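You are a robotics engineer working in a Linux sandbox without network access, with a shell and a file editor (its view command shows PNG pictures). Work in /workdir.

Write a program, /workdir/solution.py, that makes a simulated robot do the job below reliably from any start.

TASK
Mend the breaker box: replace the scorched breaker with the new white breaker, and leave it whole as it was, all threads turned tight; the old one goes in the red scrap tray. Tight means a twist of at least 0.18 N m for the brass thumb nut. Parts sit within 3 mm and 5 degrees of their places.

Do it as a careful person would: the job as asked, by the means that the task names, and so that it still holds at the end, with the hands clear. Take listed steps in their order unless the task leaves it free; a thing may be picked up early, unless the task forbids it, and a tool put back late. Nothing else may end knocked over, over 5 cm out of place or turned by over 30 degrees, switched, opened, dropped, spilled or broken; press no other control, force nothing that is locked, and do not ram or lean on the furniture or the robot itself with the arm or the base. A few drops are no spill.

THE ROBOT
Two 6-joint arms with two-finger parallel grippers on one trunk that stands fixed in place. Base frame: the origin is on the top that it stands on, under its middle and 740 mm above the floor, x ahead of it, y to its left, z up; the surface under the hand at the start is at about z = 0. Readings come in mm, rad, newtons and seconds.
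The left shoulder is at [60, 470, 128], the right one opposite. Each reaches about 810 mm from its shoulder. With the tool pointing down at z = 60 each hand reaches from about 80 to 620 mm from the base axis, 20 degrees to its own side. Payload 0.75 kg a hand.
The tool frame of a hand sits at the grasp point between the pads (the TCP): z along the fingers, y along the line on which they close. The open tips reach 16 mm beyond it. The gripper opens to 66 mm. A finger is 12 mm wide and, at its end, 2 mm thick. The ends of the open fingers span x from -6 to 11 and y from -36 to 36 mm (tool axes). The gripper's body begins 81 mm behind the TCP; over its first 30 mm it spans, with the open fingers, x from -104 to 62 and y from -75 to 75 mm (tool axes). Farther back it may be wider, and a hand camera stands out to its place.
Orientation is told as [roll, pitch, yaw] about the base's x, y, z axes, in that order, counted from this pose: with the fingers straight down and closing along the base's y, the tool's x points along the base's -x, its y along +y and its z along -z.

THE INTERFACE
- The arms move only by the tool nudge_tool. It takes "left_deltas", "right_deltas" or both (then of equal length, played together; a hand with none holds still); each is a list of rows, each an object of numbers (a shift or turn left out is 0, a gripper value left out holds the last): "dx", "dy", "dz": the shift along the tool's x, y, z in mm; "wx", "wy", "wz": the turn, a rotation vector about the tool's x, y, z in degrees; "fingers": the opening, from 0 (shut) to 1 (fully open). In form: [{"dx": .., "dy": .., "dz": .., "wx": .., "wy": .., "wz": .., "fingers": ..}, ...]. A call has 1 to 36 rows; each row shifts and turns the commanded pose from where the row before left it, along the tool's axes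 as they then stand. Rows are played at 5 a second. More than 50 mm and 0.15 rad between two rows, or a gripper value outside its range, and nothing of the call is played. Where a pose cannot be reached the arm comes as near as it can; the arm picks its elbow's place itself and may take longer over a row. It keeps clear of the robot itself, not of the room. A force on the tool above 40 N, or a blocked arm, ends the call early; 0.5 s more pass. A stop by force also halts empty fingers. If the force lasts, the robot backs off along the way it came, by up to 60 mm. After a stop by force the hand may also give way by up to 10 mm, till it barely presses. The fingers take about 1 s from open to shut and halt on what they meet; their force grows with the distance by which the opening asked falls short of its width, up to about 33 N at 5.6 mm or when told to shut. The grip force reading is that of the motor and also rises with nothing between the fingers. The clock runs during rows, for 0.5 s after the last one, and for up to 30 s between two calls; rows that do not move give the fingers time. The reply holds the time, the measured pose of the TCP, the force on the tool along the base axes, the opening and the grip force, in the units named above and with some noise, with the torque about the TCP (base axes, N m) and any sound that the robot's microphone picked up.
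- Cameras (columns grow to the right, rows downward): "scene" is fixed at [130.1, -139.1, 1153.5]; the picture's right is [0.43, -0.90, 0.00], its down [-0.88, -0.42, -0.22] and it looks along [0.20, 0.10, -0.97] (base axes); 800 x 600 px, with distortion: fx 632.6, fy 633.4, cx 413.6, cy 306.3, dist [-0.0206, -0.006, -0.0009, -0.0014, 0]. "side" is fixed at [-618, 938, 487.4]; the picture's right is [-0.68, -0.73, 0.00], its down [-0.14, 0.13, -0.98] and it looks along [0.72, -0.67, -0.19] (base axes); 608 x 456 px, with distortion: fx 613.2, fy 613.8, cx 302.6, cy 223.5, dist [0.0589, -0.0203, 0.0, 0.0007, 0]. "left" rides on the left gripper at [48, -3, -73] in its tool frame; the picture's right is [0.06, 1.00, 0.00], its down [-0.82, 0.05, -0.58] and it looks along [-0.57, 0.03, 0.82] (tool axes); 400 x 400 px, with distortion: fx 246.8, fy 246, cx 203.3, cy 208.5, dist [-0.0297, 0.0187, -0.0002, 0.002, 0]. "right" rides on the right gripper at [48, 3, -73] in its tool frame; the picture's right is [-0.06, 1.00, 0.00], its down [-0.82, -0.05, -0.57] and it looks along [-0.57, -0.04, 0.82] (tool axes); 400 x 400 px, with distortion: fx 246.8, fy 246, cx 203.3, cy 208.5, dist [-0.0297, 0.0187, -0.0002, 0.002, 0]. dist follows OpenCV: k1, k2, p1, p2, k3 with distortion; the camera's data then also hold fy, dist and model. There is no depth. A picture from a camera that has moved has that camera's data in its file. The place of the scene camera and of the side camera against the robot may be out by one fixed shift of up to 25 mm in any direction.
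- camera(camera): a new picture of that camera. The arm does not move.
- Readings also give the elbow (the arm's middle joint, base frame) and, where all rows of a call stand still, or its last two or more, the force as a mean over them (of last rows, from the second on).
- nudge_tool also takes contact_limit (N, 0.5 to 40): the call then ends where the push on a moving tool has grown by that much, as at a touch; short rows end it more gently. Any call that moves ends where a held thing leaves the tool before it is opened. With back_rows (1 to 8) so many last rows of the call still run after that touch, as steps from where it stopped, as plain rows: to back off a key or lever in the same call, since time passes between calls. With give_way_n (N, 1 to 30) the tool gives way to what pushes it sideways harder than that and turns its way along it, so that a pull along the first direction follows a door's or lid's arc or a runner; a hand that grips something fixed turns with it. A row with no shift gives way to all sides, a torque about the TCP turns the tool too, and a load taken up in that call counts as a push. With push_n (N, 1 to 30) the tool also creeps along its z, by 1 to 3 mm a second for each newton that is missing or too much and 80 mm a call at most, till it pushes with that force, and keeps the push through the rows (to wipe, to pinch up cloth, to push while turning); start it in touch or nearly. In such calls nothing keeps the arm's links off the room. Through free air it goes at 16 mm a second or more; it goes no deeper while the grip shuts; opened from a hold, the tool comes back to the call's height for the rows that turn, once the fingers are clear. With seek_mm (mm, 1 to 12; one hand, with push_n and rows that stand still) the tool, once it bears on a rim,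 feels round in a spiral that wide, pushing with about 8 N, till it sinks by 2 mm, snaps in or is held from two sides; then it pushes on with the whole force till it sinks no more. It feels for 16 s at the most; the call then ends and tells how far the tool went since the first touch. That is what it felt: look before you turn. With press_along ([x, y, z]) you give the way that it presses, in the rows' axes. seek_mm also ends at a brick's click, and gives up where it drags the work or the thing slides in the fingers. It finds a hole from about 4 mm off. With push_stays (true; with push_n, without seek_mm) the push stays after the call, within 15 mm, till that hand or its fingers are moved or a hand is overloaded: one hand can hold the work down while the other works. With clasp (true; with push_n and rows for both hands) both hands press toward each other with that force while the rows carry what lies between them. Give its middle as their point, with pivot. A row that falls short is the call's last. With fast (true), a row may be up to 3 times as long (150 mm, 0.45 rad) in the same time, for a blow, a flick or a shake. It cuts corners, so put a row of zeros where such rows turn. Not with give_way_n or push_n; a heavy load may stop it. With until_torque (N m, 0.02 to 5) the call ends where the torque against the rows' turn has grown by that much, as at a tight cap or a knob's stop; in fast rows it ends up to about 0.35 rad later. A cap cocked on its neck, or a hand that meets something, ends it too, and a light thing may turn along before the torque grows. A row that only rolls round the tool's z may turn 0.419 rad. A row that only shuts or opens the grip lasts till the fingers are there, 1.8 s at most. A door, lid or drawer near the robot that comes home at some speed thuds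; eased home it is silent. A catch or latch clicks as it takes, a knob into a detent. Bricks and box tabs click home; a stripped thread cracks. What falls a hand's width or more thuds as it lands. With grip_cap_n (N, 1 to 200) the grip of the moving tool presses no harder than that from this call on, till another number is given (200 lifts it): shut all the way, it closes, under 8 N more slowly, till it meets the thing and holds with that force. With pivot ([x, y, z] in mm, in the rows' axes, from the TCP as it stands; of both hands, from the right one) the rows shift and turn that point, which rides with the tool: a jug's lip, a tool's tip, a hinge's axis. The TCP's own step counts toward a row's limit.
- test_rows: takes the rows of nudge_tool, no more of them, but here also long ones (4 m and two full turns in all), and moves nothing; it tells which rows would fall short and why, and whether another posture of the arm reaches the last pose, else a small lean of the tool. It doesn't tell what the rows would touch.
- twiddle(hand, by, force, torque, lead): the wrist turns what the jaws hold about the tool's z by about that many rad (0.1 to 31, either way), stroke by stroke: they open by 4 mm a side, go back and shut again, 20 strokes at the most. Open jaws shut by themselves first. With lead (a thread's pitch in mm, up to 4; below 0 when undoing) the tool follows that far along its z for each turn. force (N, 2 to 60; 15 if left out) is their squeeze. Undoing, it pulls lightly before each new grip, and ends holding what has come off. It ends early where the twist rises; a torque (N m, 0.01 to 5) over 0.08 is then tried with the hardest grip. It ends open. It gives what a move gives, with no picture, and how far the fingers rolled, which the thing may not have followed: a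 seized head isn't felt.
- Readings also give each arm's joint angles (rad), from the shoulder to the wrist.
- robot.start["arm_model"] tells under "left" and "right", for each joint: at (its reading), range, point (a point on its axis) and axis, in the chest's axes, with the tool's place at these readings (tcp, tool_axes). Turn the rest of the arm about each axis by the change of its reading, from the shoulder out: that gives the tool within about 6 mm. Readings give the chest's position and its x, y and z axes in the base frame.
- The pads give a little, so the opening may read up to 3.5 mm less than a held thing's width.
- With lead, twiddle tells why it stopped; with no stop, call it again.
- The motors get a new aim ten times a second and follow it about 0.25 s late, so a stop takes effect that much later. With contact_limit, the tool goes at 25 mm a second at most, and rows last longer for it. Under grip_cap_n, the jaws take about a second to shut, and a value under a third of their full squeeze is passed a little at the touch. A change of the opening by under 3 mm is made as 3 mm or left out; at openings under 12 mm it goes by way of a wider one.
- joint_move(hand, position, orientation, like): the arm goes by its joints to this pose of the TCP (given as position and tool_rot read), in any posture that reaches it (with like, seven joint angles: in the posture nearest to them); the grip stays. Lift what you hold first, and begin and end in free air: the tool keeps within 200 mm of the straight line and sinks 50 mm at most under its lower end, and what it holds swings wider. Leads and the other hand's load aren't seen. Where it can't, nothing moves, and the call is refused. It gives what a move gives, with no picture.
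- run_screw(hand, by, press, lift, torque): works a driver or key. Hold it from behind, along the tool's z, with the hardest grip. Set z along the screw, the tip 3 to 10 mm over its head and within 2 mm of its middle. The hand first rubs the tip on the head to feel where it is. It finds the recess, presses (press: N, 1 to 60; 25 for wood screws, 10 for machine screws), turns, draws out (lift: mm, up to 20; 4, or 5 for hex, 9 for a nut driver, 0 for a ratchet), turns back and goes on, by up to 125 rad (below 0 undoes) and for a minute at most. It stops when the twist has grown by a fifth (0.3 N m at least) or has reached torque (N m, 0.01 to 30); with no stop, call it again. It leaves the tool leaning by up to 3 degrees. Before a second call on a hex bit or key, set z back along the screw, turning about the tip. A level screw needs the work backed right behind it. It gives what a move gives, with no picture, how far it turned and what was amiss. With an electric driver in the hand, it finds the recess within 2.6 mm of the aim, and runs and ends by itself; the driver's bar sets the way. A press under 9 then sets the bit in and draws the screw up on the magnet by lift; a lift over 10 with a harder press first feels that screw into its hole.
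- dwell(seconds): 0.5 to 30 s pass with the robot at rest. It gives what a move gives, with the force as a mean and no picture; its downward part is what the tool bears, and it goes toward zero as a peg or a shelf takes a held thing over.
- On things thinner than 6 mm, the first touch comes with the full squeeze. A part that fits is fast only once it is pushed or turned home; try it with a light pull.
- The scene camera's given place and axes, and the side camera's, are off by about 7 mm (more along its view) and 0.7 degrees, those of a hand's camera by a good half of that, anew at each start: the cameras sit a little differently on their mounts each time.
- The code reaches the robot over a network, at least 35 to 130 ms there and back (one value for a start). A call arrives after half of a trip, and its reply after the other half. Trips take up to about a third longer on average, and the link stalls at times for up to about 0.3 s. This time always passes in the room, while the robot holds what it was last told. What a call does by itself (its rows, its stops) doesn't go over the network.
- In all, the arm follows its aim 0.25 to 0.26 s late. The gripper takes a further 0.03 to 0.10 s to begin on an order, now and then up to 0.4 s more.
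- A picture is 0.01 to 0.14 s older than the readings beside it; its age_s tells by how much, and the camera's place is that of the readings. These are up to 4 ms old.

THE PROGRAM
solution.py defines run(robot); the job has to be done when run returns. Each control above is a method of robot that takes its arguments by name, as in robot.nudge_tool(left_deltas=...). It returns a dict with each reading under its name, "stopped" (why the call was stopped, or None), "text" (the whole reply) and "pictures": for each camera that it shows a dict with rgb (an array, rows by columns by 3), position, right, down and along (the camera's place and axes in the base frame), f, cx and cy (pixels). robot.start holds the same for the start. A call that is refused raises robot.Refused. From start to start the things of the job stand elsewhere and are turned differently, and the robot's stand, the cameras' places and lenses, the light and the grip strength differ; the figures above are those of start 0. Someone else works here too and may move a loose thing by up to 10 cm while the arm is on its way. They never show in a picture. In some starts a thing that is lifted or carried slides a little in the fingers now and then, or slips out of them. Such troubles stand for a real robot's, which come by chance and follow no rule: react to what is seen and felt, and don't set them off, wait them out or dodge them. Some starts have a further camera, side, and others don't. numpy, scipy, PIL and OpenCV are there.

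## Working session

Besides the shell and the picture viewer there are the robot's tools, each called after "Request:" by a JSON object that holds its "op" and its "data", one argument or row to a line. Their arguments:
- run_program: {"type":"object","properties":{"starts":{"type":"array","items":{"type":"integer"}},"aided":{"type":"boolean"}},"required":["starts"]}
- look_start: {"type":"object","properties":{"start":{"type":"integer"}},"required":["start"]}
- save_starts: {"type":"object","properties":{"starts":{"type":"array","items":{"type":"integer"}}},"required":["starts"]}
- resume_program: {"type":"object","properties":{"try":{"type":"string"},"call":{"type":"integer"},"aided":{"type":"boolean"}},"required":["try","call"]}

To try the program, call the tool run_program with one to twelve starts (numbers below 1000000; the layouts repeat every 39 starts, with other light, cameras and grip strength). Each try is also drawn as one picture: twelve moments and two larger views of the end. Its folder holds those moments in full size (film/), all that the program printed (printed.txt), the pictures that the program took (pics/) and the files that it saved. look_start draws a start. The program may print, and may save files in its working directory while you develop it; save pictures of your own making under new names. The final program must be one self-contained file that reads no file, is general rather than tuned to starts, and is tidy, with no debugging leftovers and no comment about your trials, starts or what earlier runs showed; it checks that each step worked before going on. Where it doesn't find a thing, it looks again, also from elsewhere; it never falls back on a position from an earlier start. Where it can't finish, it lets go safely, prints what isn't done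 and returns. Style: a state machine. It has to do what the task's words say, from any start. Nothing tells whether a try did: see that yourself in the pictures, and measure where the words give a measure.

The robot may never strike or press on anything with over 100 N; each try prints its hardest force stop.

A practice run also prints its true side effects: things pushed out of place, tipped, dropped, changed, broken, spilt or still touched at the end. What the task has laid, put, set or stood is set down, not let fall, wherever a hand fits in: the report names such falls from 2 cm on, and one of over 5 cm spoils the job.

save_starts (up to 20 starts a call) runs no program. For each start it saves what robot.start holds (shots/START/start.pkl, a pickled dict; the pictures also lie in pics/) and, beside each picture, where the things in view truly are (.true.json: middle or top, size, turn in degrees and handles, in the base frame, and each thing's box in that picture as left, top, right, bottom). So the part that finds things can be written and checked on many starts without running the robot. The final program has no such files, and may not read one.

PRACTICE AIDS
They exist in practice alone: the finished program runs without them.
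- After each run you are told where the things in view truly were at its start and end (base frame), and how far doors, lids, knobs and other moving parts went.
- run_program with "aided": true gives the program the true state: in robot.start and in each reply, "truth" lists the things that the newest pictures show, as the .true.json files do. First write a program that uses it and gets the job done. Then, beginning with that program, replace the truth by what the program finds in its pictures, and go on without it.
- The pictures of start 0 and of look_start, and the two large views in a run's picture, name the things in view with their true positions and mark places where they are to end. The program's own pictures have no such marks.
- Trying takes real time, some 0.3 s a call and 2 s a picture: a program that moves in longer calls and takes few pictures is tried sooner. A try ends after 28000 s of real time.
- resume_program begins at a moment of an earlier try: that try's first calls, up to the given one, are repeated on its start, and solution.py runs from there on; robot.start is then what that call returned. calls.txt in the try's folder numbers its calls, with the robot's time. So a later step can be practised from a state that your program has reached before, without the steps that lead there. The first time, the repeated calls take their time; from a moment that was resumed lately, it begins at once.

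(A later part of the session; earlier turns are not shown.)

```bash
cd /workdir && cat dev/hand.py
```

```text
# --------------------------------------------------------------------------
# Moving: a hand with soft joints whose readings are corrected by its camera.
# --------------------------------------------------------------------------
FULL_OPENING = 66.0
FINGER_EDGES = (((8.4, 1.9, 15.9), (13.4, 12.7, -8.8), 14),      # outline of one finger; y from its pad
                ((8.4, -0.1, 15.9), (-1.4, -0.1, 15.9), 6),
                ((-1.4, -0.1, 15.9), (-22.1, 5.7, -40.8), 22))
FINGER_HULL = np.array([(9.6, -1, 17), (-3, -1, 17), (-28, 6, -50), (-28, 60, -50), (19, 60, -50), (19, 28, -32)])
HAND_BODY = lattice(np.linspace(-104, 62, 12), np.linspace(-75, 75, 11), (-74, -111))    # with a margin
MOUNTS = {"left": pose((48, -3, -73), turn((-0.4902, -0.4611, 1.4598))),
          "right": pose((48, 3, -73), turn((-0.4691, -0.4983, 1.5745)))}
JOINTS = [0, 1, 3, 4, 5, 6]
JOINT_PLAY = np.radians([0.15, 0.8, 0.55, 0.14, 0.3, 0.2])       # how far a joint trails its aim, at first guess
JOINT_JERK = np.radians([0.05, 0.14, 0.12, 0.07, 0.12, 0.14])    # scatter of a step that goes on the same way
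JOINT_STILL = np.radians([0.015, 0.03, 0.03, 0.05, 0.04, 0.08])  # smaller steps are left out
JOINT_PACE = np.array([0.06, 0.06, 0.08, 0.12, 0.12, 0.13])      # rad a row through free air
ELBOW_ROOM = 30.0                                                # how far an elbow may stand out beyond its shoulder
CRUISE = 106.0                                                   # nothing on the table is this tall
STILL = {"dx": 0.0}


class Trouble(Exception):
    """A step did not work."""


def hand_points(opening):
    """Points on the fingers and the body of a hand, in its tool frame."""
    tip, root = lattice((-3, 3, 9), (0, 3), (16,)), lattice((-40, -8, 25), (0, 42), (-80,))
    finger = np.linspace(tip, root, 25).reshape(-1, 3) + (0, opening / 2, 0)
    return np.vstack([finger, finger * (1, -1, 1), HAND_BODY])


class Kinematics:
    def __init__(self, start, side):
        model, chest = start["arm_model"][side], pose(start["chest position"], np.array(start["chest axes"]).T)
        self.at, self.range = np.array(model["at"])[JOINTS], np.array(model["range"])[JOINTS]
        self.points = apply(chest, model["point"])[JOINTS]
        self.axes = unit(np.array(model["axis"])[JOINTS] @ chest[:3, :3].T)
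        self.tool = chest @ pose(model["tcp"], Rotation.from_matrix(np.array(model["tool_axes"]).T).as_matrix())
        self.shoulder = self.points[1]
        self.mirror = np.sign(self.axes[0, 2])                   # the sense of the first and the last joint

    def forward(self, angles):
        """The tool's pose, its slope by each joint, and the elbow's place."""
        T, axes, points = np.eye(4), [], []
        for axis, point, spin in zip(self.axes, self.points, turn(self.axes * (angles - self.at)[:, None])):
            axes.append(T[:3, :3] @ axis)
            points.append(apply(T, point))
            T = T @ pose(point - spin @ point, spin)
        T = T @ self.tool
        return T, np.hstack([np.cross(axes, T[:3, 3] - np.array(points)), axes]).T, points[2]

    def inverse(self, goal, angles):
        """Joint angles near the given ones for a tool pose, or None."""
        for _ in range(40):
            T, slope, _ = self.forward(angles)
            miss = np.r_[goal[:3, 3] - T[:3, 3], turn_vector(goal[:3, :3] @ T[:3, :3].T)]
            if np.abs(miss / spread(0.01, 0.002)).max() < 1:
                return angles
            step = np.linalg.lstsq(slope, miss, rcond=None)[0]
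            angles = angles + step * min(1.0, 0.35 / np.abs(step).max())
        return None

    def allows(self, angles, margin=0.03):
        return (angles is not None and (angles > self.range[:, 0] + margin).all() and (angles < self.range[:, 1] - margin).all()
                and abs(self.forward(angles)[2][1]) < abs(self.shoulder[1]) + ELBOW_ROOM)


class Hand:
    def __init__(self, robot, side):
        self.robot, self.side = robot, side
        self.arm = Kinematics(robot.start, side)
        self.mount = MOUNTS[side]
        self.shift, self.tilt = np.zeros(3), np.eye(3)       # true pose against the read one
        self.width_offset = 0.0
        self.sag, self.play = np.zeros(6), JOINT_PLAY.copy()  # aim less angle is the sag plus or less the play
        self.lag_doubt = np.array([np.diag([play, 0.3 * play]) ** 2 for play in JOINT_PLAY])
        self.going = np.zeros(6)                             # the way each joint went last; 0 amid its play
        self.load, self.grip, self.grasp = None, None, None  # the part held, how, and its pose in the tool frame
        self.read(robot.start)
        self.aim = self.angles.copy()

    def read(self, reply):
        self.reply = reply
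        axes = Rotation.from_euler("xyz", reply[self.side + "_tool_rot"]).as_matrix() @ TOOL_DOWN
        self.reading = pose(reply[self.side + "_position"], axes)
        rounded = np.array(reply[self.side + "_joint angles"])[JOINTS]
        exact = self.arm.inverse(self.reading, rounded)
        self.angles = rounded if exact is None else exact
        self.width = reply[self.side + "_grip_width"] + self.width_offset
        self.force = np.array(reply[self.side + "_contact_force"])
        self.twist = reply[self.side + "_wrist_torque"][2]

    @property
    def pose(self):
        return self.as_true(self.reading)

    @property
    def wrist(self):
        """The roll of the wrist in degrees, clockwise as seen from above."""
        return self.arm.mirror * math.degrees(self.angles[5])

    @property
    def carried(self):
        return [] if self.load is None else [(self.load.solid, self.pose @ self.grasp)]

    def holds(self):
        return abs(self.width + 1.5 - self.grip.width) < 4

    def as_true(self, T):
        return pose(T[:3, 3] + self.shift, self.tilt @ T[:3, :3])

    def as_read(self, T):
        return pose(T[:3, 3] - self.shift, self.tilt.T @ T[:3, :3])

    def correct(self, true_pose):
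        self.shift = true_pose[:3, 3] - self.reading[:3, 3]
        self.tilt = turn(turn_vector(true_pose[:3, :3] @ self.reading[:3, :3].T))

    # ---- planning ----

    def distance(self, point):
        return np.linalg.norm((point - self.arm.shoulder)[:2])

    def posture(self, goal, near=None):
        """The joint angles with the elbow up that give a true pose, or None."""
        goal = self.as_read(goal)
        if near is None:
            heading = math.atan2(*(goal[:3, 3] - self.arm.shoulder)[1::-1])
            roll = math.radians(wrap(math.degrees(heading) - hand_yaw(goal)))
            near = np.array([self.arm.mirror * heading, 0.3, 1.5, 0.0, 1.35, self.arm.mirror * roll])
        angles = self.arm.inverse(goal, near)
        return angles if self.arm.allows(angles) else None

    def reach(self, goal, near=None, most=30):
        """The goal with the fingers leant, from or toward the shoulder, as little as the arm asks, and its posture."""
        axis = np.cross(unit((goal[:3, 3] - self.arm.shoulder) * (1, 1, 0)), (0, 0, 1))
        for lean in np.radians(sorted(range(-most, most + 1, 2), key=abs)):
            leant = swung(goal, goal[:3, 3], lean * axis)
            angles = self.posture(leant, near)
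            if angles is not None and angles[2] > 0.4:
                return leant, angles
        raise Trouble("the %s hand cannot reach %s" % (self.side, goal[:3, 3].round()))

    def reaches(self, goal, most=0):
        try:
            return self.reach(goal, most=most) is not None
        except Trouble:
            return False

    def way_to(self, goal, step, angle_step=5.5):
        """Joint angles along the straight way to a true pose, turning round the side that the wrist allows."""
        goal, start = self.as_read(goal), self.reading
        spin = turn_vector(goal[:3, :3] @ start[:3, :3].T)
        line = goal[:3, 3] - start[:3, 3]
        size = np.linalg.norm(spin)
        for spin in (spin, spin * (1 - 2 * math.pi / size)) if size > 0.5 else (spin,):
            count = max(1, math.ceil(np.linalg.norm(line) / step), math.ceil(np.degrees(np.linalg.norm(spin)) / angle_step))
            way = [self.angles]
            for part in np.arange(1, count + 1) / count:
                way.append(self.arm.inverse(pose(start[:3, 3] + part * line, turn(part * spin) @ start[:3, :3]), way[-1]))
                if not self.arm.allows(way[-1]):
                    break
            else:
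                return way[1:]
        return None

    # ---- moving ----

    def call(self, rows, **options):
        """Play rows; returns why they stopped early, or None."""
        self.read(self.robot.nudge_tool(**{self.side + "_deltas": rows}, **options))
        stop = self.reply["stopped"] or next((key for key in self.reply if "out of reach" in key), None)
        if stop or "push_n" in options:
            self.aim, self.going = self.slack(), np.zeros(6)
        return stop

    def slack(self):
        """The aim that leaves each joint amid its play."""
        return self.angles + self.sag

    def rows_to(self, aim):
        def rows_for(change):
            twist = to_twist(change)
            if np.linalg.norm(twist[:3]) > 48 or np.linalg.norm(twist[3:]) > 0.145:
                half = from_twist(twist / 2)
                return rows_for(half) + rows_for(inv(half) @ change)
            return [dict(zip(("dx", "dy", "dz", "wx", "wy", "wz"), np.r_[twist[:3], np.degrees(twist[3:])].tolist()))]

        before, self.aim = self.aim, aim
        return rows_for(inv(self.arm.forward(before)[0]) @ self.arm.forward(aim)[0])

    def follow(self, way, rest=0, free=True, **options):
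        """Pass through joint angles, each joint's aim leading by its play."""
        if way is None:
            raise Trouble("the %s hand cannot reach its goal" % self.side)
        before, at, going, rows = self.angles, self.angles, np.zeros(6), []
        for angles in way:
            moving = np.abs(angles - at) > JOINT_STILL
            going, at = np.where(moving, np.sign(angles - at), going), np.where(moving, angles, at)
            rows += self.rows_to(np.where(moving, angles + self.sag + going * self.play, self.aim))
        self.going = np.where(going == 0, self.going, going)
        rows += [STILL] * rest
        for first in range(0, len(rows), 36):
            stop = self.call(rows[first:first + 36], **options)
            if stop:
                raise Trouble("the %s hand was stopped: %s" % (self.side, stop))
        if free:
            self.learn_play(going, self.angles - before)

    def learn_play(self, going, gone):
        """A Kalman step on the sag and the play of each joint that was told to go."""
        self.lag_doubt[:, 0, 0] += ((0.1 + 2.5 * np.abs(gone).max()) * JOINT_PLAY) ** 2
        self.lag_doubt[:, 1, 1] += (0.04 * JOINT_PLAY) ** 2
        for j in np.flatnonzero(going):
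            way, doubt = going[j], self.lag_doubt[j]
            surprise = self.aim[j] - self.angles[j] - self.sag[j] - way * self.play[j]
            if -0.003 < gone[j] * way < JOINT_STILL[j]:
                surprise = way * max(way * surprise + JOINT_JERK[j], 0.0)
            linked = doubt @ (1, way)
            gain = linked / (linked @ (1, way) + JOINT_JERK[j] ** 2)
            self.sag[j] += gain[0] * surprise
            self.play[j] = np.clip(self.play[j] + gain[1] * surprise, 0.4 * JOINT_PLAY[j], 1.8 * JOINT_PLAY[j])
            doubt -= np.outer(gain, linked)

    def move(self, goal, step=30.0, **options):
        """Go straight to a true pose."""
        self.follow(self.way_to(goal, step), **options)

    def travel(self, goal, **options):
        """Rise, and go over all things on the table to a goal or to above it, all joints turning evenly."""
        points = hand_points(self.width)
        if self.load is not None:
            points = np.vstack([points, apply(self.grasp, self.load.shell)])

        def lack(T):
            return max(0.0, CRUISE - apply(T, points)[:, 2].min())

        way = [self.angles]
        for height in np.arange(lack(self.pose), 0, -20)[::-1]:
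            way.append(self.reach(raised(self.pose, height), way[-1])[1])
        end = self.reach(raised(goal, lack(goal)))[1]
        for angles in np.linspace(way[-1], end, math.ceil(np.abs((end - way[-1]) / JOINT_PACE).max()) + 1)[1:]:
            T = self.as_true(self.arm.forward(angles)[0])
            way.append(self.reach(raised(T, lack(T)), angles)[1] if lack(T) > 2 else angles)
        self.follow(way, **options)

    def miss(self, goal, point=(0, 0, 0)):
        """The twist that would bring a point of the tool to where the goal has it."""
        now = self.pose
        return np.r_[apply(goal, point) - apply(now, point), turn_vector(goal[:3, :3] @ now[:3, :3].T)]

    def adjust(self, goal, limits, point=(0, 0, 0), **options):
        """One small move toward a goal, by those joints that bring more than they scatter."""
        slope = self.arm.forward(self.angles)[1]
        slope[:3] += np.cross(slope[3:].T, self.pose[:3, :3] @ point).T
        slope, miss = slope / limits[:, None], self.miss(goal, point) / limits

        def plan(used):
            step = np.linalg.lstsq(slope * used, miss, rcond=1e-7)[0] * used
            scatter = np.where(step * self.going > 0, JOINT_JERK, JOINT_JERK + 0.15 * JOINT_PLAY) * used
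            return ((miss - slope @ step) ** 2).sum() + ((slope * scatter) ** 2).sum(), step

        step = min(map(plan, np.array(list(itertools.product((0, 1), repeat=6)))[1:]), key=lambda each: each[0])[1]
        self.follow([self.angles + step * min(1.0, 0.12 / np.abs(step).max())], **options)

    def settle(self, goal, across=1.0, height=2.0, angle=0.8, point=(0, 0, 0)):
        """Adjust until the hand is within these limits of the goal; they widen if that takes long."""
        limits = spread((across, across, height), angle)
        for tries in range(16):
            miss = self.miss(goal, point) / limits
            if max(np.hypot(*miss[:2]), abs(miss[2]), np.linalg.norm(miss[3:])) <= 1 + 0.012 * tries ** 2:
                return
            self.adjust(goal, limits, point)
        raise Trouble("the %s hand does not get to its goal" % self.side)

    def push(self, force, way=(0, 0, -1), rows=8, **options):
        """Creep along a way, in the base frame, till the hand pushes with this force."""
        self.call([STILL] * rows, push_n=force, press_along=(way @ self.pose[:3, :3]).tolist(), **options)

    def fingers_row(self, opening):
        return {"fingers": opening / FULL_OPENING}

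    def roll_rows(self, degrees, step=23.5):
        """Rows that turn the wrist alone; above 0 is clockwise as seen from above."""
        count = math.ceil(abs(degrees) / step)
        self.aim[5] += self.arm.mirror * math.radians(degrees)
        self.going[5] = self.arm.mirror * np.sign(degrees)
        return [{"wz": degrees / count}] * count

    def relax_rows(self):
        """Rows that take the strain off the joints, so that a jolt moves none of them."""
        self.going = np.zeros(6)
        return self.rows_to(self.slack())

    def open(self, opening):
        self.load = None
        self.call([self.fingers_row(min(opening, FULL_OPENING)), STILL])

    def shut(self, force):
        self.call(self.relax_rows() + [self.fingers_row(0), STILL], grip_cap_n=force)

    # ---- its camera ----

    def look(self):
        view = View(self.robot.camera(camera=self.side)["pictures"][self.side], self.pose @ self.mount)
        finger = FINGER_HULL + (0, self.width / 2, 0)
        view.free[view.shadow([apply(self.pose, finger * (1, side, 1)) for side in (-1, 1)])] = 0
        return view

    def find_camera(self):
        """Fit the camera's place on the hand to the outline of the fingers at three openings; tells whether it fits."""
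        shots = []
        for opening in (18.0, 42.0, FULL_OPENING):
            self.open(opening)
            self.call([STILL])
            shots.append((View(self.robot.camera(camera=self.side)["pictures"][self.side]), self.width - self.width_offset))
        parts = [np.linspace(0.15, 0.9, count)[:, None] for *_, count in FINGER_EDGES]
        line = np.vstack([np.add(a, part * np.subtract(b, a)) for (a, b, _), part in zip(FINGER_EDGES, parts)])
        along = np.vstack([np.tile(unit(np.subtract(b, a)), (count, 1)) for a, b, count in FINGER_EDGES])

        def both(points, width=0.0):
            return np.vstack([(points + (0, width / 2, 0)) * (1, side, 1) for side in (-1, 1)])

        def outline(view, width, v):
            view.camera = pose(v[:3] + MOUNTS[self.side][:3, 3], turn(v[3:6]) @ MOUNTS[self.side][:3, :3])
            pixels, normals = view.normals(both(line, width + v[6]), both(along))
            inside = view.project(both(np.tile((-3.0, 10.0, -10.0), (len(line), 1)), width))
            return pixels, normals * np.sign(((pixels - inside) * normals).sum(1, keepdims=True))

        def misses(v):
            return np.concatenate([((outline(*shot, v)[0] - found) * normals).sum(1)
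                                   for shot, (found, normals) in zip(shots, edges)])

        doubt, v = np.r_[spread(4.0, 0.25), 0.4], np.zeros(7)
        grid = np.stack(np.meshgrid(*[np.arange(-15, 15.1, 1.5)] * 3), -1).reshape(-1, 1, 3)
        score = 0.0
        for view, width in shots:
            normals = outline(view, width, v)[1]
            pixels = view.project((both(line, width) - grid).reshape(-1, 3)).reshape(len(grid), -1, 2)
            rise = view.colours_at(pixels + 4 * normals).max(2) - view.colours_at(pixels - 4 * normals).max(2)
            score = score + np.clip(rise, -20, 60).sum(1)
        v[:3] = grid[score.argmax(), 0]
        for reach in (7, 4, 2):
            edges = []
            for view, width in shots:
                pixels, normals = outline(view, width, v)
                offsets, steps = view.steps(pixels, normals, reach)[:2]
                rise = np.maximum(steps.mean(2), 0)
                weight = rise ** 4 * (np.abs(offsets - offsets[rise.argmax(1), None]) < 2.1) + 1e-9
                edges.append((pixels + normals * ((weight @ offsets) / weight.sum(1))[:, None], normals))
            v = least_squares(lambda v: np.r_[np.arcsinh(misses(v) / 0.4), 0.5 * v / doubt], v, x_scale=doubt).x
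        if (np.abs(misses(v)) < 0.7).mean() < 0.7:
            return False
        outline(*shots[0], v)
        self.mount, self.width_offset = shots[0][0].camera, v[6]
        return True
```

```bash
cd /workdir && cat dev/parts.py
```

```text
# --------------------------------------------------------------------------
# The things, in mm.  Box frame: origin on the table under the middle of the
# case, x toward the busbar, y along the row of breakers.
# --------------------------------------------------------------------------
GREY, WHITE, CREAM, SLATE = (195, 195, 195), (215, 215, 215), (215, 210, 175), (130, 130, 135)
RED, GREEN, BLUE, BLACK = (200, 55, 55), (55, 125, 60), (45, 80, 160), (50, 50, 50)
BROWN, WOOD, REDWOOD, BEAM = (95, 70, 45), (95, 55, 30), (135, 75, 50), (205, 170, 120)
BRASS, BORE, STEEL, ORANGE, SCRAP_RED = (190, 143, 50), (85, 65, 25), (165, 165, 165), (190, 90, 34), (150, 47, 42)
BOARD_TOP, BOARD_FRONT, TRAY_FLOOR = 12.0, -125.0, 4.0
THREAD_LENGTH = 6.0                                    # of a nut, at 1 mm a turn
PADS = np.array([3.0, 0.0, 10.5])                      # the middle of the pads in the tool frame


def breaker(body, mark):
    blocks = [(-40, 40, -17.5, 17.5, 0, 43.8, body), (-22.3, 22.3, -17.5, 17.5, 43.8, 66.2, body),
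              (-11.8, -4.1, -15, 15, 66.2, 72.6, mark)]
    stripe = [] if mark == BLACK else [(16.1, 19.9, -16.2, 16.2, 66.2, 66.3, mark)]
    holes_and_screws = [(x, y, 2.6, 43.8, 43.9, paint) for x, paint in ((31.2, BLACK), (-31.2, WHITE)) for y in (-9, 9)]
    return Solid(blocks + stripe, holes_and_screws)


COVER = Solid([(-72, -24, -102, 102, 27, 30, GREY), (24, 72, -102, 102, 27, 30, GREY),
               (-24, 24, 55.5, 102, 27, 30, GREY), (-24, 24, -102, -55.5, 27, 30, GREY),
               (-72, -70.5, -102, 102, 0, 27, GREY), (70.5, 72, -102, 102, 0, 27, GREY),
               (-70.5, 70.5, 100.5, 102, 0, 27, GREY), (-70.5, 70.5, -102, -100.5, 0, 27, GREY),
               (24.4, 50.4, -59.2, 59.2, 30, 45.2, GREY), (-54.3, -45.4, -24.2, 24.2, 30, 48, GREY)])
NUT = Solid(drums=[(0, 0, 12.5, 3.4, 15.9, BRASS), (0, 0, 7.4, 0, 3.4, BRASS), (0, 0, 2.9, -0.05, 15.95, BORE)])
BUSBAR = Solid([(-6.3, 6.5, -52.9, 52.9, 8, 13, ORANGE), (-1.1, 6.45, -19.6, 19.6, 13, 27.2, ORANGE)],
               [(0, y, 1.2, 0, 8, ORANGE) for y in (-45, -27, -9, 9, 27, 45)])
CASE = Group([(Solid([(61.5, 69.8, -99.7, 99.7, 12, 41.6, REDWOOD), (-69.8, -61.5, -99.7, 99.7, 12, 41.6, REDWOOD),
                      (-61.5, 61.5, 91.2, 99.7, 12, 41.6, REDWOOD), (-61.5, 61.5, -99.7, -91.2, 12, 41.6, REDWOOD),
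                      (-61.5, 61.5, -91.2, 91.2, 12, 19, WOOD),
                      (-61, 61, 71.1, 91, 19, 68.6, BEAM), (-61, 61, -91, -71.1, 19, 68.6, BEAM)],
                     [(0, y, 2.1, 68.6, 90, STEEL) for y in (-81, 81)]), pose()),
              (breaker(SLATE, RED), pose((0, 36, 20))), (breaker(CREAM, GREEN), pose((0, -36, 20)))])
TRAY = Solid([(-60, 60, -60, 60, 0, TRAY_FLOOR, SCRAP_RED)]
             + [(x, x + 2, -60, 60, 0, 33, SCRAP_RED) for x in (-60, 58)]
             + [(-60, 60, y, y + 2, 0, 33, SCRAP_RED) for y in (-60, 58)]
             + [(x, x + 5, -65, 65, 33, 34.5, SCRAP_RED) for x in (-65, 60)]
             + [(-65, 65, y, y + 5, 33, 34.5, SCRAP_RED) for y in (-65, 60)],
             sharp=lambda x, y, z: z > 34 and max(abs(x), abs(y)) > 64 and min(abs(x), abs(y)) < 52)
BOARD = Solid([(BOARD_FRONT, 205, -400, 400, 0, BOARD_TOP, TEAL)])
CLEATS = Solid([(-81, 81, -26, 26, 12, 22, BEAM), (-26, 26, -111, 111, 12, 22, BEAM)])
BEYOND_BOARD = Solid([(192 + 30 * k, 420, -600, 600, 0, 38 + 42 * k, BLACK) for k in range(5)]
                     + [(-125, 420, 408, 600, 0, 90, BLACK)])
ROBOT_FEET = Solid(drums=[(0, 0, 52, 0, 60, BLACK), (0, 0, 30, 0, 900, BLACK)]
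                   + [(20, y, 110, 0, 200, BLACK) for y in (-470, 470)])

Grip = collections.namedtuple("Grip", "pose width lean fitting")     # pose: the tool's, in the frame of the part


def grips_at(point, yaws, width, most_lean, fitting=True):
    """Ways to take a part with the pads at a point; the fitting ones serve to put it into the box."""
    leans = np.arange(-most_lean, most_lean + 1, 4)
    return [Grip(hand_pose(*point, yaw) @ turned(y=lean) @ pose(-PADS), width, lean, fitting and abs(lean) <= 12)
            for yaw in yaws for lean in leans]


class Thing:
    """Something to be found.  Its lyings are the ways it can rest, the proper one first."""

    def __init__(self, name, solid, colours, lyings=((0, 0),), period=360):
        self.name, self.solid, self.colours, self.period = name, solid, colours, period
        self.is_nut = solid is NUT
        self.corners = np.vstack(solid.hulls)
        low, high = self.corners.min(0), self.corners.max(0)
        self.middle, self.size = (low + high) / 2, high - low
        self.shell = lattice(*(np.linspace(a, b, int((b - a) / 9) + 2) for a, b in zip(low, high)))
        self.lyings = [self.rested(turned(*each)) for each in lyings]
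        self.place = None                              # its pose while it lies about
        self.seat = None                               # its pose in the box frame while it is in the box
        self.last_seen = None                          # the point at which to begin a search

    @property
    def lost(self):
        return self.place is None and self.seat is None

    def lose(self, T):
        self.last_seen, self.place, self.seat = apply(T, self.middle), None, None

    def rested(self, T):
        """T, shifted to rest on the origin."""
        return pose(-np.r_[apply(T, self.middle)[:2], apply(T, self.corners)[:, 2].min()]) @ T


class Part(Thing):
    """A part of the box.

    home: its place in the box frame; yaw, lean: those of the hand which takes it from there; entry: the height over
    its home at which it meets the other parts; push: the force that gets it home; parking: where it had best wait.
    """

    def __init__(self, name, solid, colours, lyings, grips, home, yaw, entry, push, parking, lean=0):
        super().__init__(name, solid, colours, lyings)
        self.grips, self.yaw, self.lean = grips, yaw, lean
        self.entry, self.push, self.parking = entry, push, np.r_[parking, 0]
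        self.home = self.seat = pose(home)
        self.astray = False                            # it has toppled, or it lies in the way
        self.loosened = False
        self.done = False

    @property
    def height(self):
        """How far over its home it sits."""
        return self.seat[2, 3] - self.home[2, 3]

    def best_lying(self, grasp):
        """The most upright way in which a hand that holds the part so can set it down."""
        held = [hand_pose(0, 0, 0, 0) @ turned(y=lean) @ grasp for lean in range(-52, 53, 2)]
        for lying in self.lyings:
            up = lying[2, :3]
            ups = [unit(T[2, :3] * (1, 1, 0)) if self.is_nut and abs(up[2]) < 0.5 else up for T in held]
            misses = [np.cross(T[:3, :3] @ each, (0, 0, 1)) if T[2, :3] @ each > 0.97 else None for T, each in zip(held, ups)]
            for size, index in sorted((np.linalg.norm(miss), k) for k, miss in enumerate(misses) if miss is not None):
                T = self.rested(pose(axes=turn(misses[index] * min(1, 0.07 / (size + 1e-9)))) @ held[index])
                if apply(T @ inv(grasp), HAND_BODY)[:, 2].min() > 0:
                    return T
        return self.rested(held[len(held) // 2])


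def make_nut(side, sign):
    yaws = range(0, 360, 30)
    grips = grips_at((0, 0, 10), yaws, 24.5, 12) + [grip for z in (5.5, 11.5) for grip in grips_at((0, 0, z), yaws, 24.5, 180, False)]
    return Part(side + " thumb nut", NUT, (BRASS, WHITE), ((0, 0), (0, 90), (0, 180)), grips,
                home=(0, 81 * sign, 73), yaw=-90 * sign, entry=17, push=2, parking=(0, 150 * sign))


def make_breaker(name, body, mark):
    grips = grips_at((0, 0, 54.5), (90, -90), 44.5, 60)
    grips += [grip for x in (-22, 22) for grip in grips_at((x, 0, 25), (0, 180), 35.0, 180, False)]
    return Part(name, breaker(body, mark), (body,), ((0, 0), (90, 0), (-90, 0), (0, 90), (0, -90)), grips,
                home=(0, 0, 20), yaw=90, entry=72.6, push=23, parking=(0, -200))


def make_cover():
    return Part("cover", COVER, (GREY,), ((0, 0),), grips_at((-49.85, 0, 40), (90, -90), 9.0, 12),
                home=(0, 0, 43), yaw=90, entry=23, push=3, parking=(-213, -145))


def make_busbar():
    return Part("busbar", BUSBAR, (ORANGE,), ((0, 0), (0, 90), (0, -110)), grips_at((3, 0, 23), (0, 180), 39.0, 64),
                home=(31.2, 0, 56), yaw=0, entry=8, push=23, parking=(BOARD_FRONT, 40), lean=-8)


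class Relief:
    """The heights of things over the table, spread sideways by a margin."""
    CELL, CORNER, SHAPE = 2.0, np.array([-200.0, -720.0]), (480, 720)

    def __init__(self, placed, margin=0.0):
        self.heights = np.zeros(self.SHAPE, np.float32)
        for hull in sorted(Group(placed).hulls, key=lambda hull: hull[:, 2].max()):
            cv2.fillConvexPoly(self.heights, cv2.convexHull(self.cells(hull)[:, ::-1].copy()), float(hull[:, 2].max()))
        width = 2 * round(margin / self.CELL) + 1
        self.heights = cv2.dilate(self.heights, cv2.getStructuringElement(cv2.MORPH_ELLIPSE, (width, width)))

    def cells(self, points):
        return np.round((points[:, :2] - self.CORNER) / self.CELL).astype(np.int32)

    def at(self, points):
        return self.heights[tuple(np.clip(self.cells(points), 0, np.subtract(self.SHAPE, 1)).T)]

    def is_level(self, points, margin):
        """Whether the ground under these points and round them is bare and of one height."""
        heights = self.at((points[:, None] + lattice(*[(-margin, 0, margin)] * 2, (0,))).reshape(-1, 3))
        return heights.min() == heights.max() <= BOARD_TOP

    def room(self, points):
        """How far these points could go down."""
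        return (points[:, 2] - self.at(points)).min()


class Bench:
    """What is known of the things on the table."""
    AREA = ((30, 535), (-500, 500))                    # where things are looked for
    LYING_DOUBT = spread((10, 10, 4), (5, 5, 8))

    def __init__(self):
        self.nuts = [make_nut("left", 1), make_nut("right", -1)]
        self.cover, self.busbar = make_cover(), make_busbar()
        self.old, self.new = make_breaker("scorched breaker", BROWN, BLACK), make_breaker("new breaker", WHITE, BLUE)
        self.new.seat = None
        self.parts = [*self.nuts, self.cover, self.busbar, self.old, self.new]
        self.tray = Thing("scrap tray", TRAY, (SCRAP_RED,), period=90)
        self.case = Thing("breaker box", self.assembly(), (GREY,))
        self.case.lyings = [raised(pose(), -BOARD_TOP)]
        self.strangers = []                            # (solid, pose) of unknown things that were felt in the way

    @property
    def box(self):
        return self.case.place

    def pose_of(self, thing):
        return thing.place if thing.seat is None else self.box @ thing.seat

    def due(self):
        """The part that the job asks for next, or None."""
        if not self.old.done:
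            return next((part for part in (*self.nuts, self.cover, self.busbar) if part.seat is not None), self.old)
        return next((part for part in (self.new, self.busbar, self.cover, *self.nuts[::-1]) if not part.done), None)

    def note(self, thing, T):
        """Take down where a thing is: at its home, in the tray, or lying about."""
        thing.place = T
        if thing is self.tray:
            thing.place = flat(*T[:2, 3], BOARD_TOP if T[2, 3] > 3 else 0, yaw_of(T))
            return
        off = inv(self.box @ thing.home) @ T
        yaw = 0.0 if thing.is_nut else yaw_of(off)
        if math.hypot(*off[:2, 3]) < 2.5 and max(tilt_of(off), abs(yaw)) < 5 + 5 * thing.is_nut and abs(off[2, 3]) < 3 + 8 * thing.is_nut:
            aside = off[:2, 3] if thing is self.cover else (0, 0)
            thing.place, thing.seat = None, thing.home @ flat(*aside, off[2, 3], yaw * (thing is self.cover))
        elif thing is self.old and self.tray.place is not None:
            inside = apply(inv(self.tray.place) @ T, thing.corners)
            thing.done = np.abs(inside[:, :2]).max() < 66 and inside[:, 2].min() < TRAY_FLOOR + 10
        resting = apply(T, thing.corners)[:, 2].min()
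        thing.astray = thing.seat is None and not thing.done and (tilt_of(T) > 25 or resting > BOARD_TOP + 14)

    def assembly(self, without=None):
        return Group([(CASE, pose())] + [(p.solid, p.seat) for p in self.parts if p.seat is not None and p is not without])

    def loose(self, without=None):
        return [(t.solid, t.place) for t in (self.tray, *self.parts) if t.place is not None and t is not without]

    def scene(self, without=None):
        """All that is known to be in sight, as (solid, pose)."""
        if self.box is None:
            return [(BOARD, pose((320, 0, 0)))]
        return [(BOARD, self.box), (self.assembly(without), self.box)] + self.loose(without)

    def relief(self, margin=0.0, without=None):
        fixed = [] if self.box is None else [(CLEATS, self.box), (BEYOND_BOARD, self.box), (ROBOT_FEET, pose())]
        return Relief(self.scene(without) + fixed + self.strangers, margin)

    def free_spots(self, wish):
        """Points on the table or the board, each with turns to try, the nearest to a wish first."""
        points = lattice(range(60, 501, 10), range(-400, 401, 10), (0,))
        points[:, 2] = self.relief().at(points)
        points, turns = points[points[:, 2] <= BOARD_TOP], np.arange(-180, 180, 30)
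        cost = np.linalg.norm(points - wish, axis=1)[:, None] + np.abs(turns)
        return ((points[k // len(turns)], turns[k % len(turns)]) for k in cost.argsort(None))

    def patches(self, view, thing, others):
        """Pixels at which a patch of the thing's colour and size shows that is no known thing, the likeliest first."""
        known, found = Group(others), []
        level = BOARD_TOP + thing.size[2] / 2
        scale = view.focal[0] / (view.eye[2] - level) * 0.85
        blur = max(1.5, 0.22 * thing.size.max() * scale)
        for rank, colour in enumerate(thing.colours):
            alike = [hull for hull, paint in zip(known.hulls, known.colours) if tinted(chroma(paint), colour, 0.05)]
            mask = view.shows(colour) & (view.free > 0) & ~view.shadow(alike, 2 + round(3 * scale))
            mask = cv2.morphologyEx(mask.astype(np.float32), cv2.MORPH_OPEN, np.ones((2 + round(2 * scale),) * 2))
            density = cv2.GaussianBlur(mask, (0, 0), blur) - 0.7 * cv2.GaussianBlur(mask, (0, 0), 2.5 * blur)
            peaks = (density == cv2.dilate(density, np.ones((int(2 * blur) + 3,) * 2))) & (density > 0.04)
            for row, column in np.argwhere(peaks):
                ray = view.rays((column, row))[0]
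                x, y, _ = view.eye + ray * (level - view.eye[2]) / min(ray[2], -1e-3)
                if self.AREA[0][0] < x < self.AREA[0][1] and self.AREA[1][0] < y < self.AREA[1][1]:
                    found.append((rank - density[row, column], (column, row)))
        return [pixel for _, pixel in sorted(found)]

    @staticmethod
    def support(view, pixel, height, relief):
        """The point that bears a thing whose middle, so high above it, is seen at this pixel."""
        ray = view.rays(pixel)[0]
        points = view.eye + ray * ((np.arange(100, -1, -1.0) + height - view.eye[2]) / ray[2])[:, None] - (0, 0, height)
        return points[np.argmax(points[:, 2] <= relief.at(points) + 0.01)]

    def detect(self, view, thing):
        """The best fit of a thing anywhere in a view, lying in any of its ways."""
        others, relief = self.scene(thing), self.relief(without=thing)
        best, reach = Fit(None, 0.0, 0), 10 + 0.42 * thing.size.max()
        for pixel in self.patches(view, thing, others)[:3]:
            for lying in thing.lyings:
                point = self.support(view, pixel, apply(lying, thing.middle)[2], relief)
                round_one = thing.is_nut and abs(lying[2, 2]) > 0.9
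                guesses = [flat(*point, yaw) @ lying for yaw in range(0, 1 if round_one else thing.period, 12)]
                found = align(view, thing.solid, guesses, self.LYING_DOUBT, reach, others, flat(*point), slack=6, keep=3)
                best = max(best, found, key=merit)
            if merit(best) > 0.6:
                break
        return best
```

```bash
cd /workdir && sed -n 1,420p dev/job.py
```

```text
# --------------------------------------------------------------------------
# The job.
# --------------------------------------------------------------------------
FULL_GRIP = 200.0
NUT_OPENING = 34.0
STROKE = 324.0                                         # degrees that the wrist turns a nut at a time
SEATED, TIGHT = 0.17, 0.33                             # N m at the wrist, its friction included
HAND_DOUBT = spread(3, 1.5)
GRASP_DOUBT = spread((2, 0.7, 2), (2, 4, 1.5))
EDGE_GAP = 12.0                                        # the busbar is set on its pins and slid to lean on the board
MOST_TROUBLES = 20


class Job:
    """The state machine.  Each state is a method that does one step, checks it and returns the next state."""

    def __init__(self, robot):
        self.robot, self.bench = robot, Bench()
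        self.hands = {side: Hand(robot, side) for side in ("left", "right")}
        self.hand, self.part = self.hands["right"], None       # the hand at work, and what it works on
        self.prepared = False
        self.scene_fix = pose()                                # corrects the given place of the scene camera
        self.troubles = 0

    def step(self, state):
        try:
            return state()
        except (Trouble, self.robot.Refused) as trouble:
            print("Trouble: %s." % trouble)
            self.troubles += 1
            if state == self.give_up:
                return self.report
            return self.recover if self.troubles < MOST_TROUBLES else self.give_up

    # ---- states ----

    def choose(self):
        bench, hand = self.bench, self.hand
        if not self.prepared:
            return self.prepare
        if bench.box is None:
            return self.find_box
        if hand.load is not None:
            self.part = hand.load
            if self.part is bench.old and not bench.tray.lost:
                return self.scrap
            fits = bench.old.done and self.part is bench.due() and hand.grip.fitting and hand is self.own_hand(self.part)
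            return self.insert if fits else self.park
        self.part = next((thing for thing in (*bench.parts, bench.tray) if thing.lost), None)
        if self.part is not None:
            return self.search
        self.part = next((part for part in bench.parts if part.astray), bench.due())
        if self.part is None:
            return self.finish
        if self.part.is_nut and self.part.seat is not None:
            if bench.old.done:
                return self.screw_down
            if not self.part.loosened:
                return self.unscrew
        return self.take

    def prepare(self):
        """Learn where each camera sits on its hand."""
        for hand in self.hands.values():
            self.use(hand)
            side = np.sign(hand.arm.shoulder[1])
            for x, y, z in ((310, 440, 290), (330, 250, 220), (180, 220, 220)):
                hand.travel(hand_pose(x, side * y, z, 0))
                if hand.find_camera():
                    break
            else:
                raise Trouble("the %s camera does not show its fingers" % hand.side)
        self.prepared = True
        return self.choose

    def find_box(self):
        """The hand's camera tells where the box is, the scene camera how it is turned."""
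        bench, overview = self.bench, self.overview()
        seen = self.find(bench.case)
        rough = flat(*seen[:2, 3], 0, yaw_of(seen))
        guesses = [rough @ turned(z=yaw) for yaw in (-6, -3, 0, 3, 6)]
        above = align(overview, bench.case.solid, guesses, spread((25, 25, 15), (0.7, 0.7, 4)), 60, [(BOARD, rough)])
        level = flat(0, 0, 0, yaw_of(above.pose if merit(above) > 0.45 else rough))
        tcp = self.hand.pose[:3, 3]
        middle = tcp + apply(level, seen[:3, :3].T @ (seen[:3, 3] - tcp))
        bench.case.place = pose((*middle[:2], 0)) @ level
        self.hand.correct(bench.box @ inv(seen) @ self.hand.pose)
        if merit(above) > 0.45:
            self.scene_fix = bench.box @ inv(above.pose)
        return self.choose

    def search(self):
        self.bench.note(self.part, self.find(self.part))
        return self.choose

    def unscrew(self):
        nut = self.part
        self.go_to_nut(nut)
        for _ in range(max(1, math.ceil((THREAD_LENGTH + 0.25 - nut.height) * 360 / STROKE))):
            self.stroke(nut, -STROKE, FULL_GRIP if nut.height < 0.8 else 22)
        self.leave_nut(nut)
        if nut.height < THREAD_LENGTH - 1.2:
            raise Trouble("the %s has not come up" % nut.name)
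        nut.loosened = True
        return self.choose

    def take(self):
        bench, part = self.bench, self.part
        planned = bench.pose_of(part)
        hand, grip, opening = self.plan_grip(part)
        self.use(hand)
        hand.travel(backed(planned @ grip.pose, 60))
        hand.open(opening)
        for distance, height in ((60, 12), (26, 4), (0, 1.5)):
            goal = hand.reach(backed(bench.pose_of(part) @ grip.pose, distance))[0]
            hand.move(goal, step=6 + distance / 3)
            view = self.look(wide=distance == 60)
            if part.seat is None:
                self.spot(part, view, needed=distance > 0)
                if max(apart(planned, part.place)) > 20:
                    hand.move(backed(hand.pose, 60 - distance))
                    return self.choose
            if distance < 60:
                hand.settle(hand.reach(backed(bench.pose_of(part) @ grip.pose, distance))[0], 0.8, height)
        hand.grip, hand.grasp = grip, inv(hand.pose) @ bench.pose_of(part)
        hand.shut(FULL_GRIP)
        if not hand.holds():
            raise Trouble("the grip on the %s is not right" % part.name)
        return self.lift

    def lift(self):
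        hand, part = self.hand, self.part
        start, seat, place = hand.pose, part.seat, part.place
        hand.load, part.seat, part.place, part.astray = part, None, None, False
        hand.move(hand.reach(raised(start, 20))[0], step=3, free=False)
        if hand.holds() and hand.pose[2, 3] < start[2, 3] + 5:
            hand.call(hand.relax_rows())
            hand.load, part.seat, part.place, part.loosened = None, seat, place, False
            raise Trouble("the %s does not come up" % part.name)
        if seat is not None:
            hand.move(raised(start, max(part.entry + 10, 40) - (seat[2, 3] - part.home[2, 3])), step=8)
        self.look()
        return self.choose

    def park(self):
        bench, hand, part = self.bench, self.hand, self.part
        spot = self.plan_spot(part)
        hand.travel(spot @ inv(hand.grasp))
        self.look(wide=True)
        try:
            hand.move(hand.reach(raised(spot, 24) @ inv(hand.grasp))[0], step=10, contact_limit=20)
        except Trouble:
            if hand.holds():
                bench.strangers.append((part.solid, raised(spot, 40)))
            raise
        self.look()
        self.touch_down(spot)
        if part is bench.busbar and tilt_of(spot) < 25:
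            hand.push(2, bench.box[:3, 0])
        self.let_go(part)
        return self.choose

    def scrap(self):
        bench, hand, part = self.bench, self.hand, self.part
        hand.travel(self.plan_spot(part) @ inv(hand.grasp) @ pose((35, 0, 0)))
        self.spot(bench.tray, self.look(wide=True))
        spot = self.plan_spot(part)
        hand.move(hand.reach(raised(spot, 45) @ inv(hand.grasp))[0], step=15)
        self.look()
        self.touch_down(spot)
        self.let_go(part)
        hand.travel(self.viewpoint(spot[:3, 3], 190), rest=1)
        view = self.look(wide=True)
        for thing in (bench.tray, part):
            self.spot(thing, view)
            bench.note(thing, thing.place)
        return self.choose

    def insert(self):
        hand, part = self.hand, self.part
        if part.is_nut:
            hand.grasp = hand.grasp @ turned(z=hand_yaw(inv(hand.grasp)) - part.yaw)
        hand.travel(self.over_home(part.entry + 18))
        self.look(wide=True)
        hand.move(self.over_home(part.entry + 20), step=10)
        for height, across in ((18, 1.2), (10, 0.8), (5, 0.5), (5, 0.5)):
            self.look(needed=True)
            hand.settle(self.over_home(part.entry + height), across, 2.0, across, hand.grasp[:3, 3])
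        if not self.sink():
            hand.push(6, seek_mm=2)
            if not self.sink():
                hand.move(raised(hand.pose, part.entry + 12 - self.load_height()), step=6, free=False)
                raise Trouble("the %s does not go into its place" % part.name)
        return self.press_home

    def press_home(self):
        hand, part = self.hand, self.part
        for force in (part.push, 1.3 * part.push):
            hand.push(force)
            self.look()
            if self.load_height() < (11 if part.is_nut else 0.7):
                break
        self.let_go(part)
        if part.seat is None or not part.is_nut and part.height > 0.9:
            raise Trouble("the %s is not home" % part.name)
        if not part.is_nut:
            part.seat, part.done = raised(part.seat, -part.height), True
        return self.choose

    def screw_down(self):
        """Whole strokes while the nut is well above the cover, then steps that feel for it."""
        nut = self.part
        self.go_to_nut(nut)
        for _ in range(12):
            if nut.height > 2.1:
                self.stroke(nut, STROKE, 22)
            else:
                self.grip_nut(nut, -STROKE / 2, 22)
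                if self.turn_until(SEATED, [3, 3, 6] + [10] * 31, 1):
                    return self.tighten
            self.hand.open(NUT_OPENING)
            self.measure_nut(nut)
        raise Trouble("the %s does not go down" % nut.name)

    def tighten(self):
        hand, nut = self.hand, self.part
        hand.open(NUT_OPENING)
        self.measure_nut(nut)
        self.grip_nut(nut, -20, FULL_GRIP, pose((-2.5, 0, 2)))
        tight = self.turn_until(TIGHT, [3] * 15, 2)
        hand.call(hand.relax_rows())
        self.leave_nut(nut)
        if not tight or nut.height > 1:
            raise Trouble("the %s is not tight" % nut.name)
        nut.done = True
        return self.choose

    def recover(self):
        """Let go of what is fast, note what was lost, and draw back."""
        hand = self.hand
        hand.call(hand.relax_rows() + [STILL] * 3)
        if hand.load is not None and not hand.holds():
            hand.load.lose(hand.pose @ hand.grasp)
            hand.load = None
        if hand.load is None:
            hand.open(hand.width + 10)
        if hand.pose[2, 3] < CRUISE + 20:
            way_out = backed(hand.pose, 30) if hand.load is None else raised(hand.pose, 30)
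            hand.move(hand.reach(way_out, hand.angles)[0], step=6, free=False)
        return self.choose

    def give_up(self):
        hand = self.hand
        if hand.load is not None and hand.holds():
            self.part = hand.load
            self.park()
        hand.open(hand.width + 10)
        self.rest()
        return self.report

    def finish(self):
        self.rest()
        return self.report

    def report(self):
        left = [part.name for part in self.bench.parts if not part.done]
        print("Not done: the %s." % ", the ".join(left) if left else "The breaker box is mended.")
        return None

    # ---- looking ----

    def look(self, wide=False, needed=False):
        """A picture from the hand at work.  It corrects the lie of the load and, if it shows the box, the hand's pose."""
        bench, hand = self.bench, self.hand
        view = hand.look()
        if hand.load is not None:
            if not hand.holds():
                raise Trouble("the %s has slipped out" % hand.load.name)
            if hand.load is bench.busbar:
                found = track_lean(view, *hand.carried[0], 8, bench.scene())
            else:
                found = track(view, *hand.carried[0], GRASP_DOUBT, 8, bench.scene(), hand.pose,
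                              [(0, lean, 0) for lean in range(-16, 17, 8)], enough=0.5)
            if found.share > 0.4:
                hand.grasp = inv(hand.pose) @ found.pose
        if bench.box is not None:
            others = [(BOARD, bench.box), *bench.loose(), *hand.carried]
            found = track(view, bench.assembly(), bench.box, spread(10, 4) if wide else HAND_DOUBT, 45 if wide else 12,
                          others, hand.pose, [(0, 0, yaw) for yaw in (-4, 0, 4)], enough=0.66)
            if found.share > 0.5 and found.count > (60 if needed else 140):
                hand.correct(bench.box @ inv(found.pose) @ hand.pose)
                view.camera = hand.pose @ hand.mount
            elif needed:
                raise Trouble("the box is not seen clearly")
        return view

    def overview(self):
        """A picture from the scene camera, with the hands out of the way."""
        self.rest()
        view = View(self.robot.camera(camera="scene")["pictures"]["scene"])
        view.camera = self.scene_fix @ view.camera
        return view

    def likely_places(self, thing):
        """Where a thing was last seen, where the scene camera shows its colour, and then all over the table."""
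        bench = self.bench
        if thing.last_seen is not None:
            yield thing.last_seen
        view, relief = self.overview(), bench.relief(without=thing)
        for pixel in bench.patches(view, thing, bench.scene(thing))[:4]:
            yield bench.support(view, pixel, thing.size[2] / 2, relief)
        yield from lattice((200, 400), (-330, -110, 110, 330), (0,))

    def find(self, thing):
        """The pose of a thing whose place is not known."""
        for point in self.likely_places(thing):
            self.use(min(self.hands.values(), key=lambda hand: hand.distance(point)))
            for nearer in (0, 1):
                self.hand.travel(self.viewpoint(point, 125 + thing.size.max() / 2 + 30 * (1 - nearer)), rest=1)
                found = self.bench.detect(self.look(wide=True), thing)
                if merit(found) < 0.4 + 0.1 * nearer:
                    break
                point = apply(found.pose, thing.middle)
            else:
                return found.pose
        raise Trouble("the %s was not found" % thing.name)

    def viewpoint(self, point, height):
        """A pose from which the hand at work sees a point of the table."""
        shoulder = self.hand.arm.shoulder
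        heading = math.degrees(math.atan2(*(point - shoulder)[1::-1]))
        distance = np.clip(self.hand.distance(point) - 15, 330, 520)
        return flat(*shoulder[:2], 0, heading) @ hand_pose(distance, 0, height, 0)

    def spot(self, thing, view, needed=True):
        """Correct the place of a loose thing; it counts as lost if it is needed and not there."""
        others, reach = self.bench.scene(thing) + self.hand.carried, 25 if needed else 5
        if thing is self.bench.busbar:
            found = track_lean(view, thing.solid, thing.place, reach, others)
        else:
            tilt = 1 if thing.is_nut or thing is self.bench.tray else 4
            found = track(view, thing.solid, thing.place, spread((6, 6, 3), (tilt, tilt, 6)), reach, others,
                          turns=[(0, 0, yaw) for yaw in (-8, 0, 8)], enough=0.7)
        if found.share > 0.45 and found.count > 22:
            thing.place = found.pose
        elif needed:
            thing.lose(thing.place)
            raise Trouble("the %s is not where it was" % thing.name)

    def measure_nut(self, nut):
        """Correct how high a nut stands on its stud."""
        bench, view = self.bench, self.look(needed=True)
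        found = track(view, NUT, bench.box @ nut.seat, spread((0.5, 0.5, 3), 0.3), 5, bench.scene(nut), enough=0.6)
        if found.share < 0.4:
            nut.lose(bench.pose_of(nut))
            raise Trouble("the %s is not on its stud" % nut.name)
        nut.seat = raised(nut.home, (inv(bench.box @ nut.home) @ found.pose)[2, 3])

    # ---- planning ----

    def own_hand(self, part):
        return min(self.hands.values(), key=lambda hand: hand.distance((self.bench.box @ part.home)[:3, 3]))

    def plan_grip(self, part):
        """The hand, the grip and the opening with which to take a part as it lies."""
        bench, place = self.bench, self.bench.pose_of(part)
        own, options = self.own_hand(part), []
        if part.seat is not None:
            grip = next(g for g in part.grips if g.lean == part.lean and abs(wrap(hand_yaw(g.pose) - part.yaw)) < 1)
            return own, grip, NUT_OPENING if part.is_nut else grip.width + 14
        close, wide = (bench.relief(margin, part) for margin in (2, 8))
        for grip, hand in itertools.product(part.grips, self.hands.values()):
            goal = place @ grip.pose
            if hand_tilt(goal) > 50 or abs(goal[2, 1]) > 0.4:
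                continue
            cost = 0.3 * hand_tilt(goal) + 30 * (hand is not own)
            cost += abs(grip.lean - part.lean) if grip.fitting else 40 + tilt_of(part.best_lying(inv(grip.pose)))
            cost += 0.03 * abs(wrap(hand_yaw(goal) - math.degrees(math.atan2(*(goal[:3, 3] - hand.arm.shoulder)[1::-1]))))
            for spare, relief, penalty in ((14, wide, 0), (14, close, 6), (7, close, 14)):
                points = hand_points(grip.width + spare)
                if min(relief.room(apply(backed(goal, back), points)) for back in (0, 15, 30, 45)) > 1:
                    options.append((cost + penalty, len(options), hand, grip, grip.width + spare))
                    break
        for _, _, hand, grip, opening in sorted(options):
            if hand.reaches(place @ grip.pose, most=6) and hand.reaches(backed(place @ grip.pose, 60), most=16):
                return hand, grip, opening
        part.lose(place)
        raise Trouble("the %s cannot be gripped as it lies" % part.name)

    def plan_spot(self, part):
        """The pose in which to set the load down: as upright as the grip allows, and clear of other things."""
        bench, hand = self.bench, self.hand
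        lying, bare = part.best_lying(hand.grasp), bench.relief()
        to_tray = part is bench.old and not bench.tray.lost
        near = bench.relief(2 if part is bench.busbar else 8)
        yaw = yaw_of(hand.pose @ hand.grasp @ inv(lying))
        if to_tray:
            turns = (yaw - yaw_of(bench.tray.place) + change for change in sorted(range(-180, 180, 30), key=abs))
            spots = (bench.tray.place @ flat(0, 0, TRAY_FLOOR, each) @ lying for each in turns)
        elif part is bench.busbar and tilt_of(lying) < 25:
            places = sorted(range(-350, 351, 10), key=lambda y: abs(y - part.parking[1]))
            spots = (bench.box @ pose((BOARD_FRONT - EDGE_GAP, y, 0)) @ turned(y=6) for y in places)
            spots = (spot for spot in spots if bare.is_level(apply(spot, part.shell - (14, 0, 0)), 10))
        else:
            spots = (flat(*point, yaw + change) @ lying for point, change in bench.free_spots(apply(bench.box, part.parking)))
            spots = (spot for spot in spots if bare.is_level(apply(spot, part.shell), 10))
        points = hand_points(hand.grip.width + 14)
        for spot in spots:
            goal = spot @ inv(hand.grasp)
            if ((to_tray or 270 < self.own_hand(part).distance(goal[:3, 3]) < 545)
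                    and near.room(apply(goal, points)) > 0 and hand.reaches(goal) and hand.reaches(raised(goal, 60), 10)):
                return spot
        raise Trouble("there is no room for the %s" % part.name)

    # ---- handling ----

    def use(self, hand):
        if hand is not self.hand:
            self.rest()
            self.hand = hand
```

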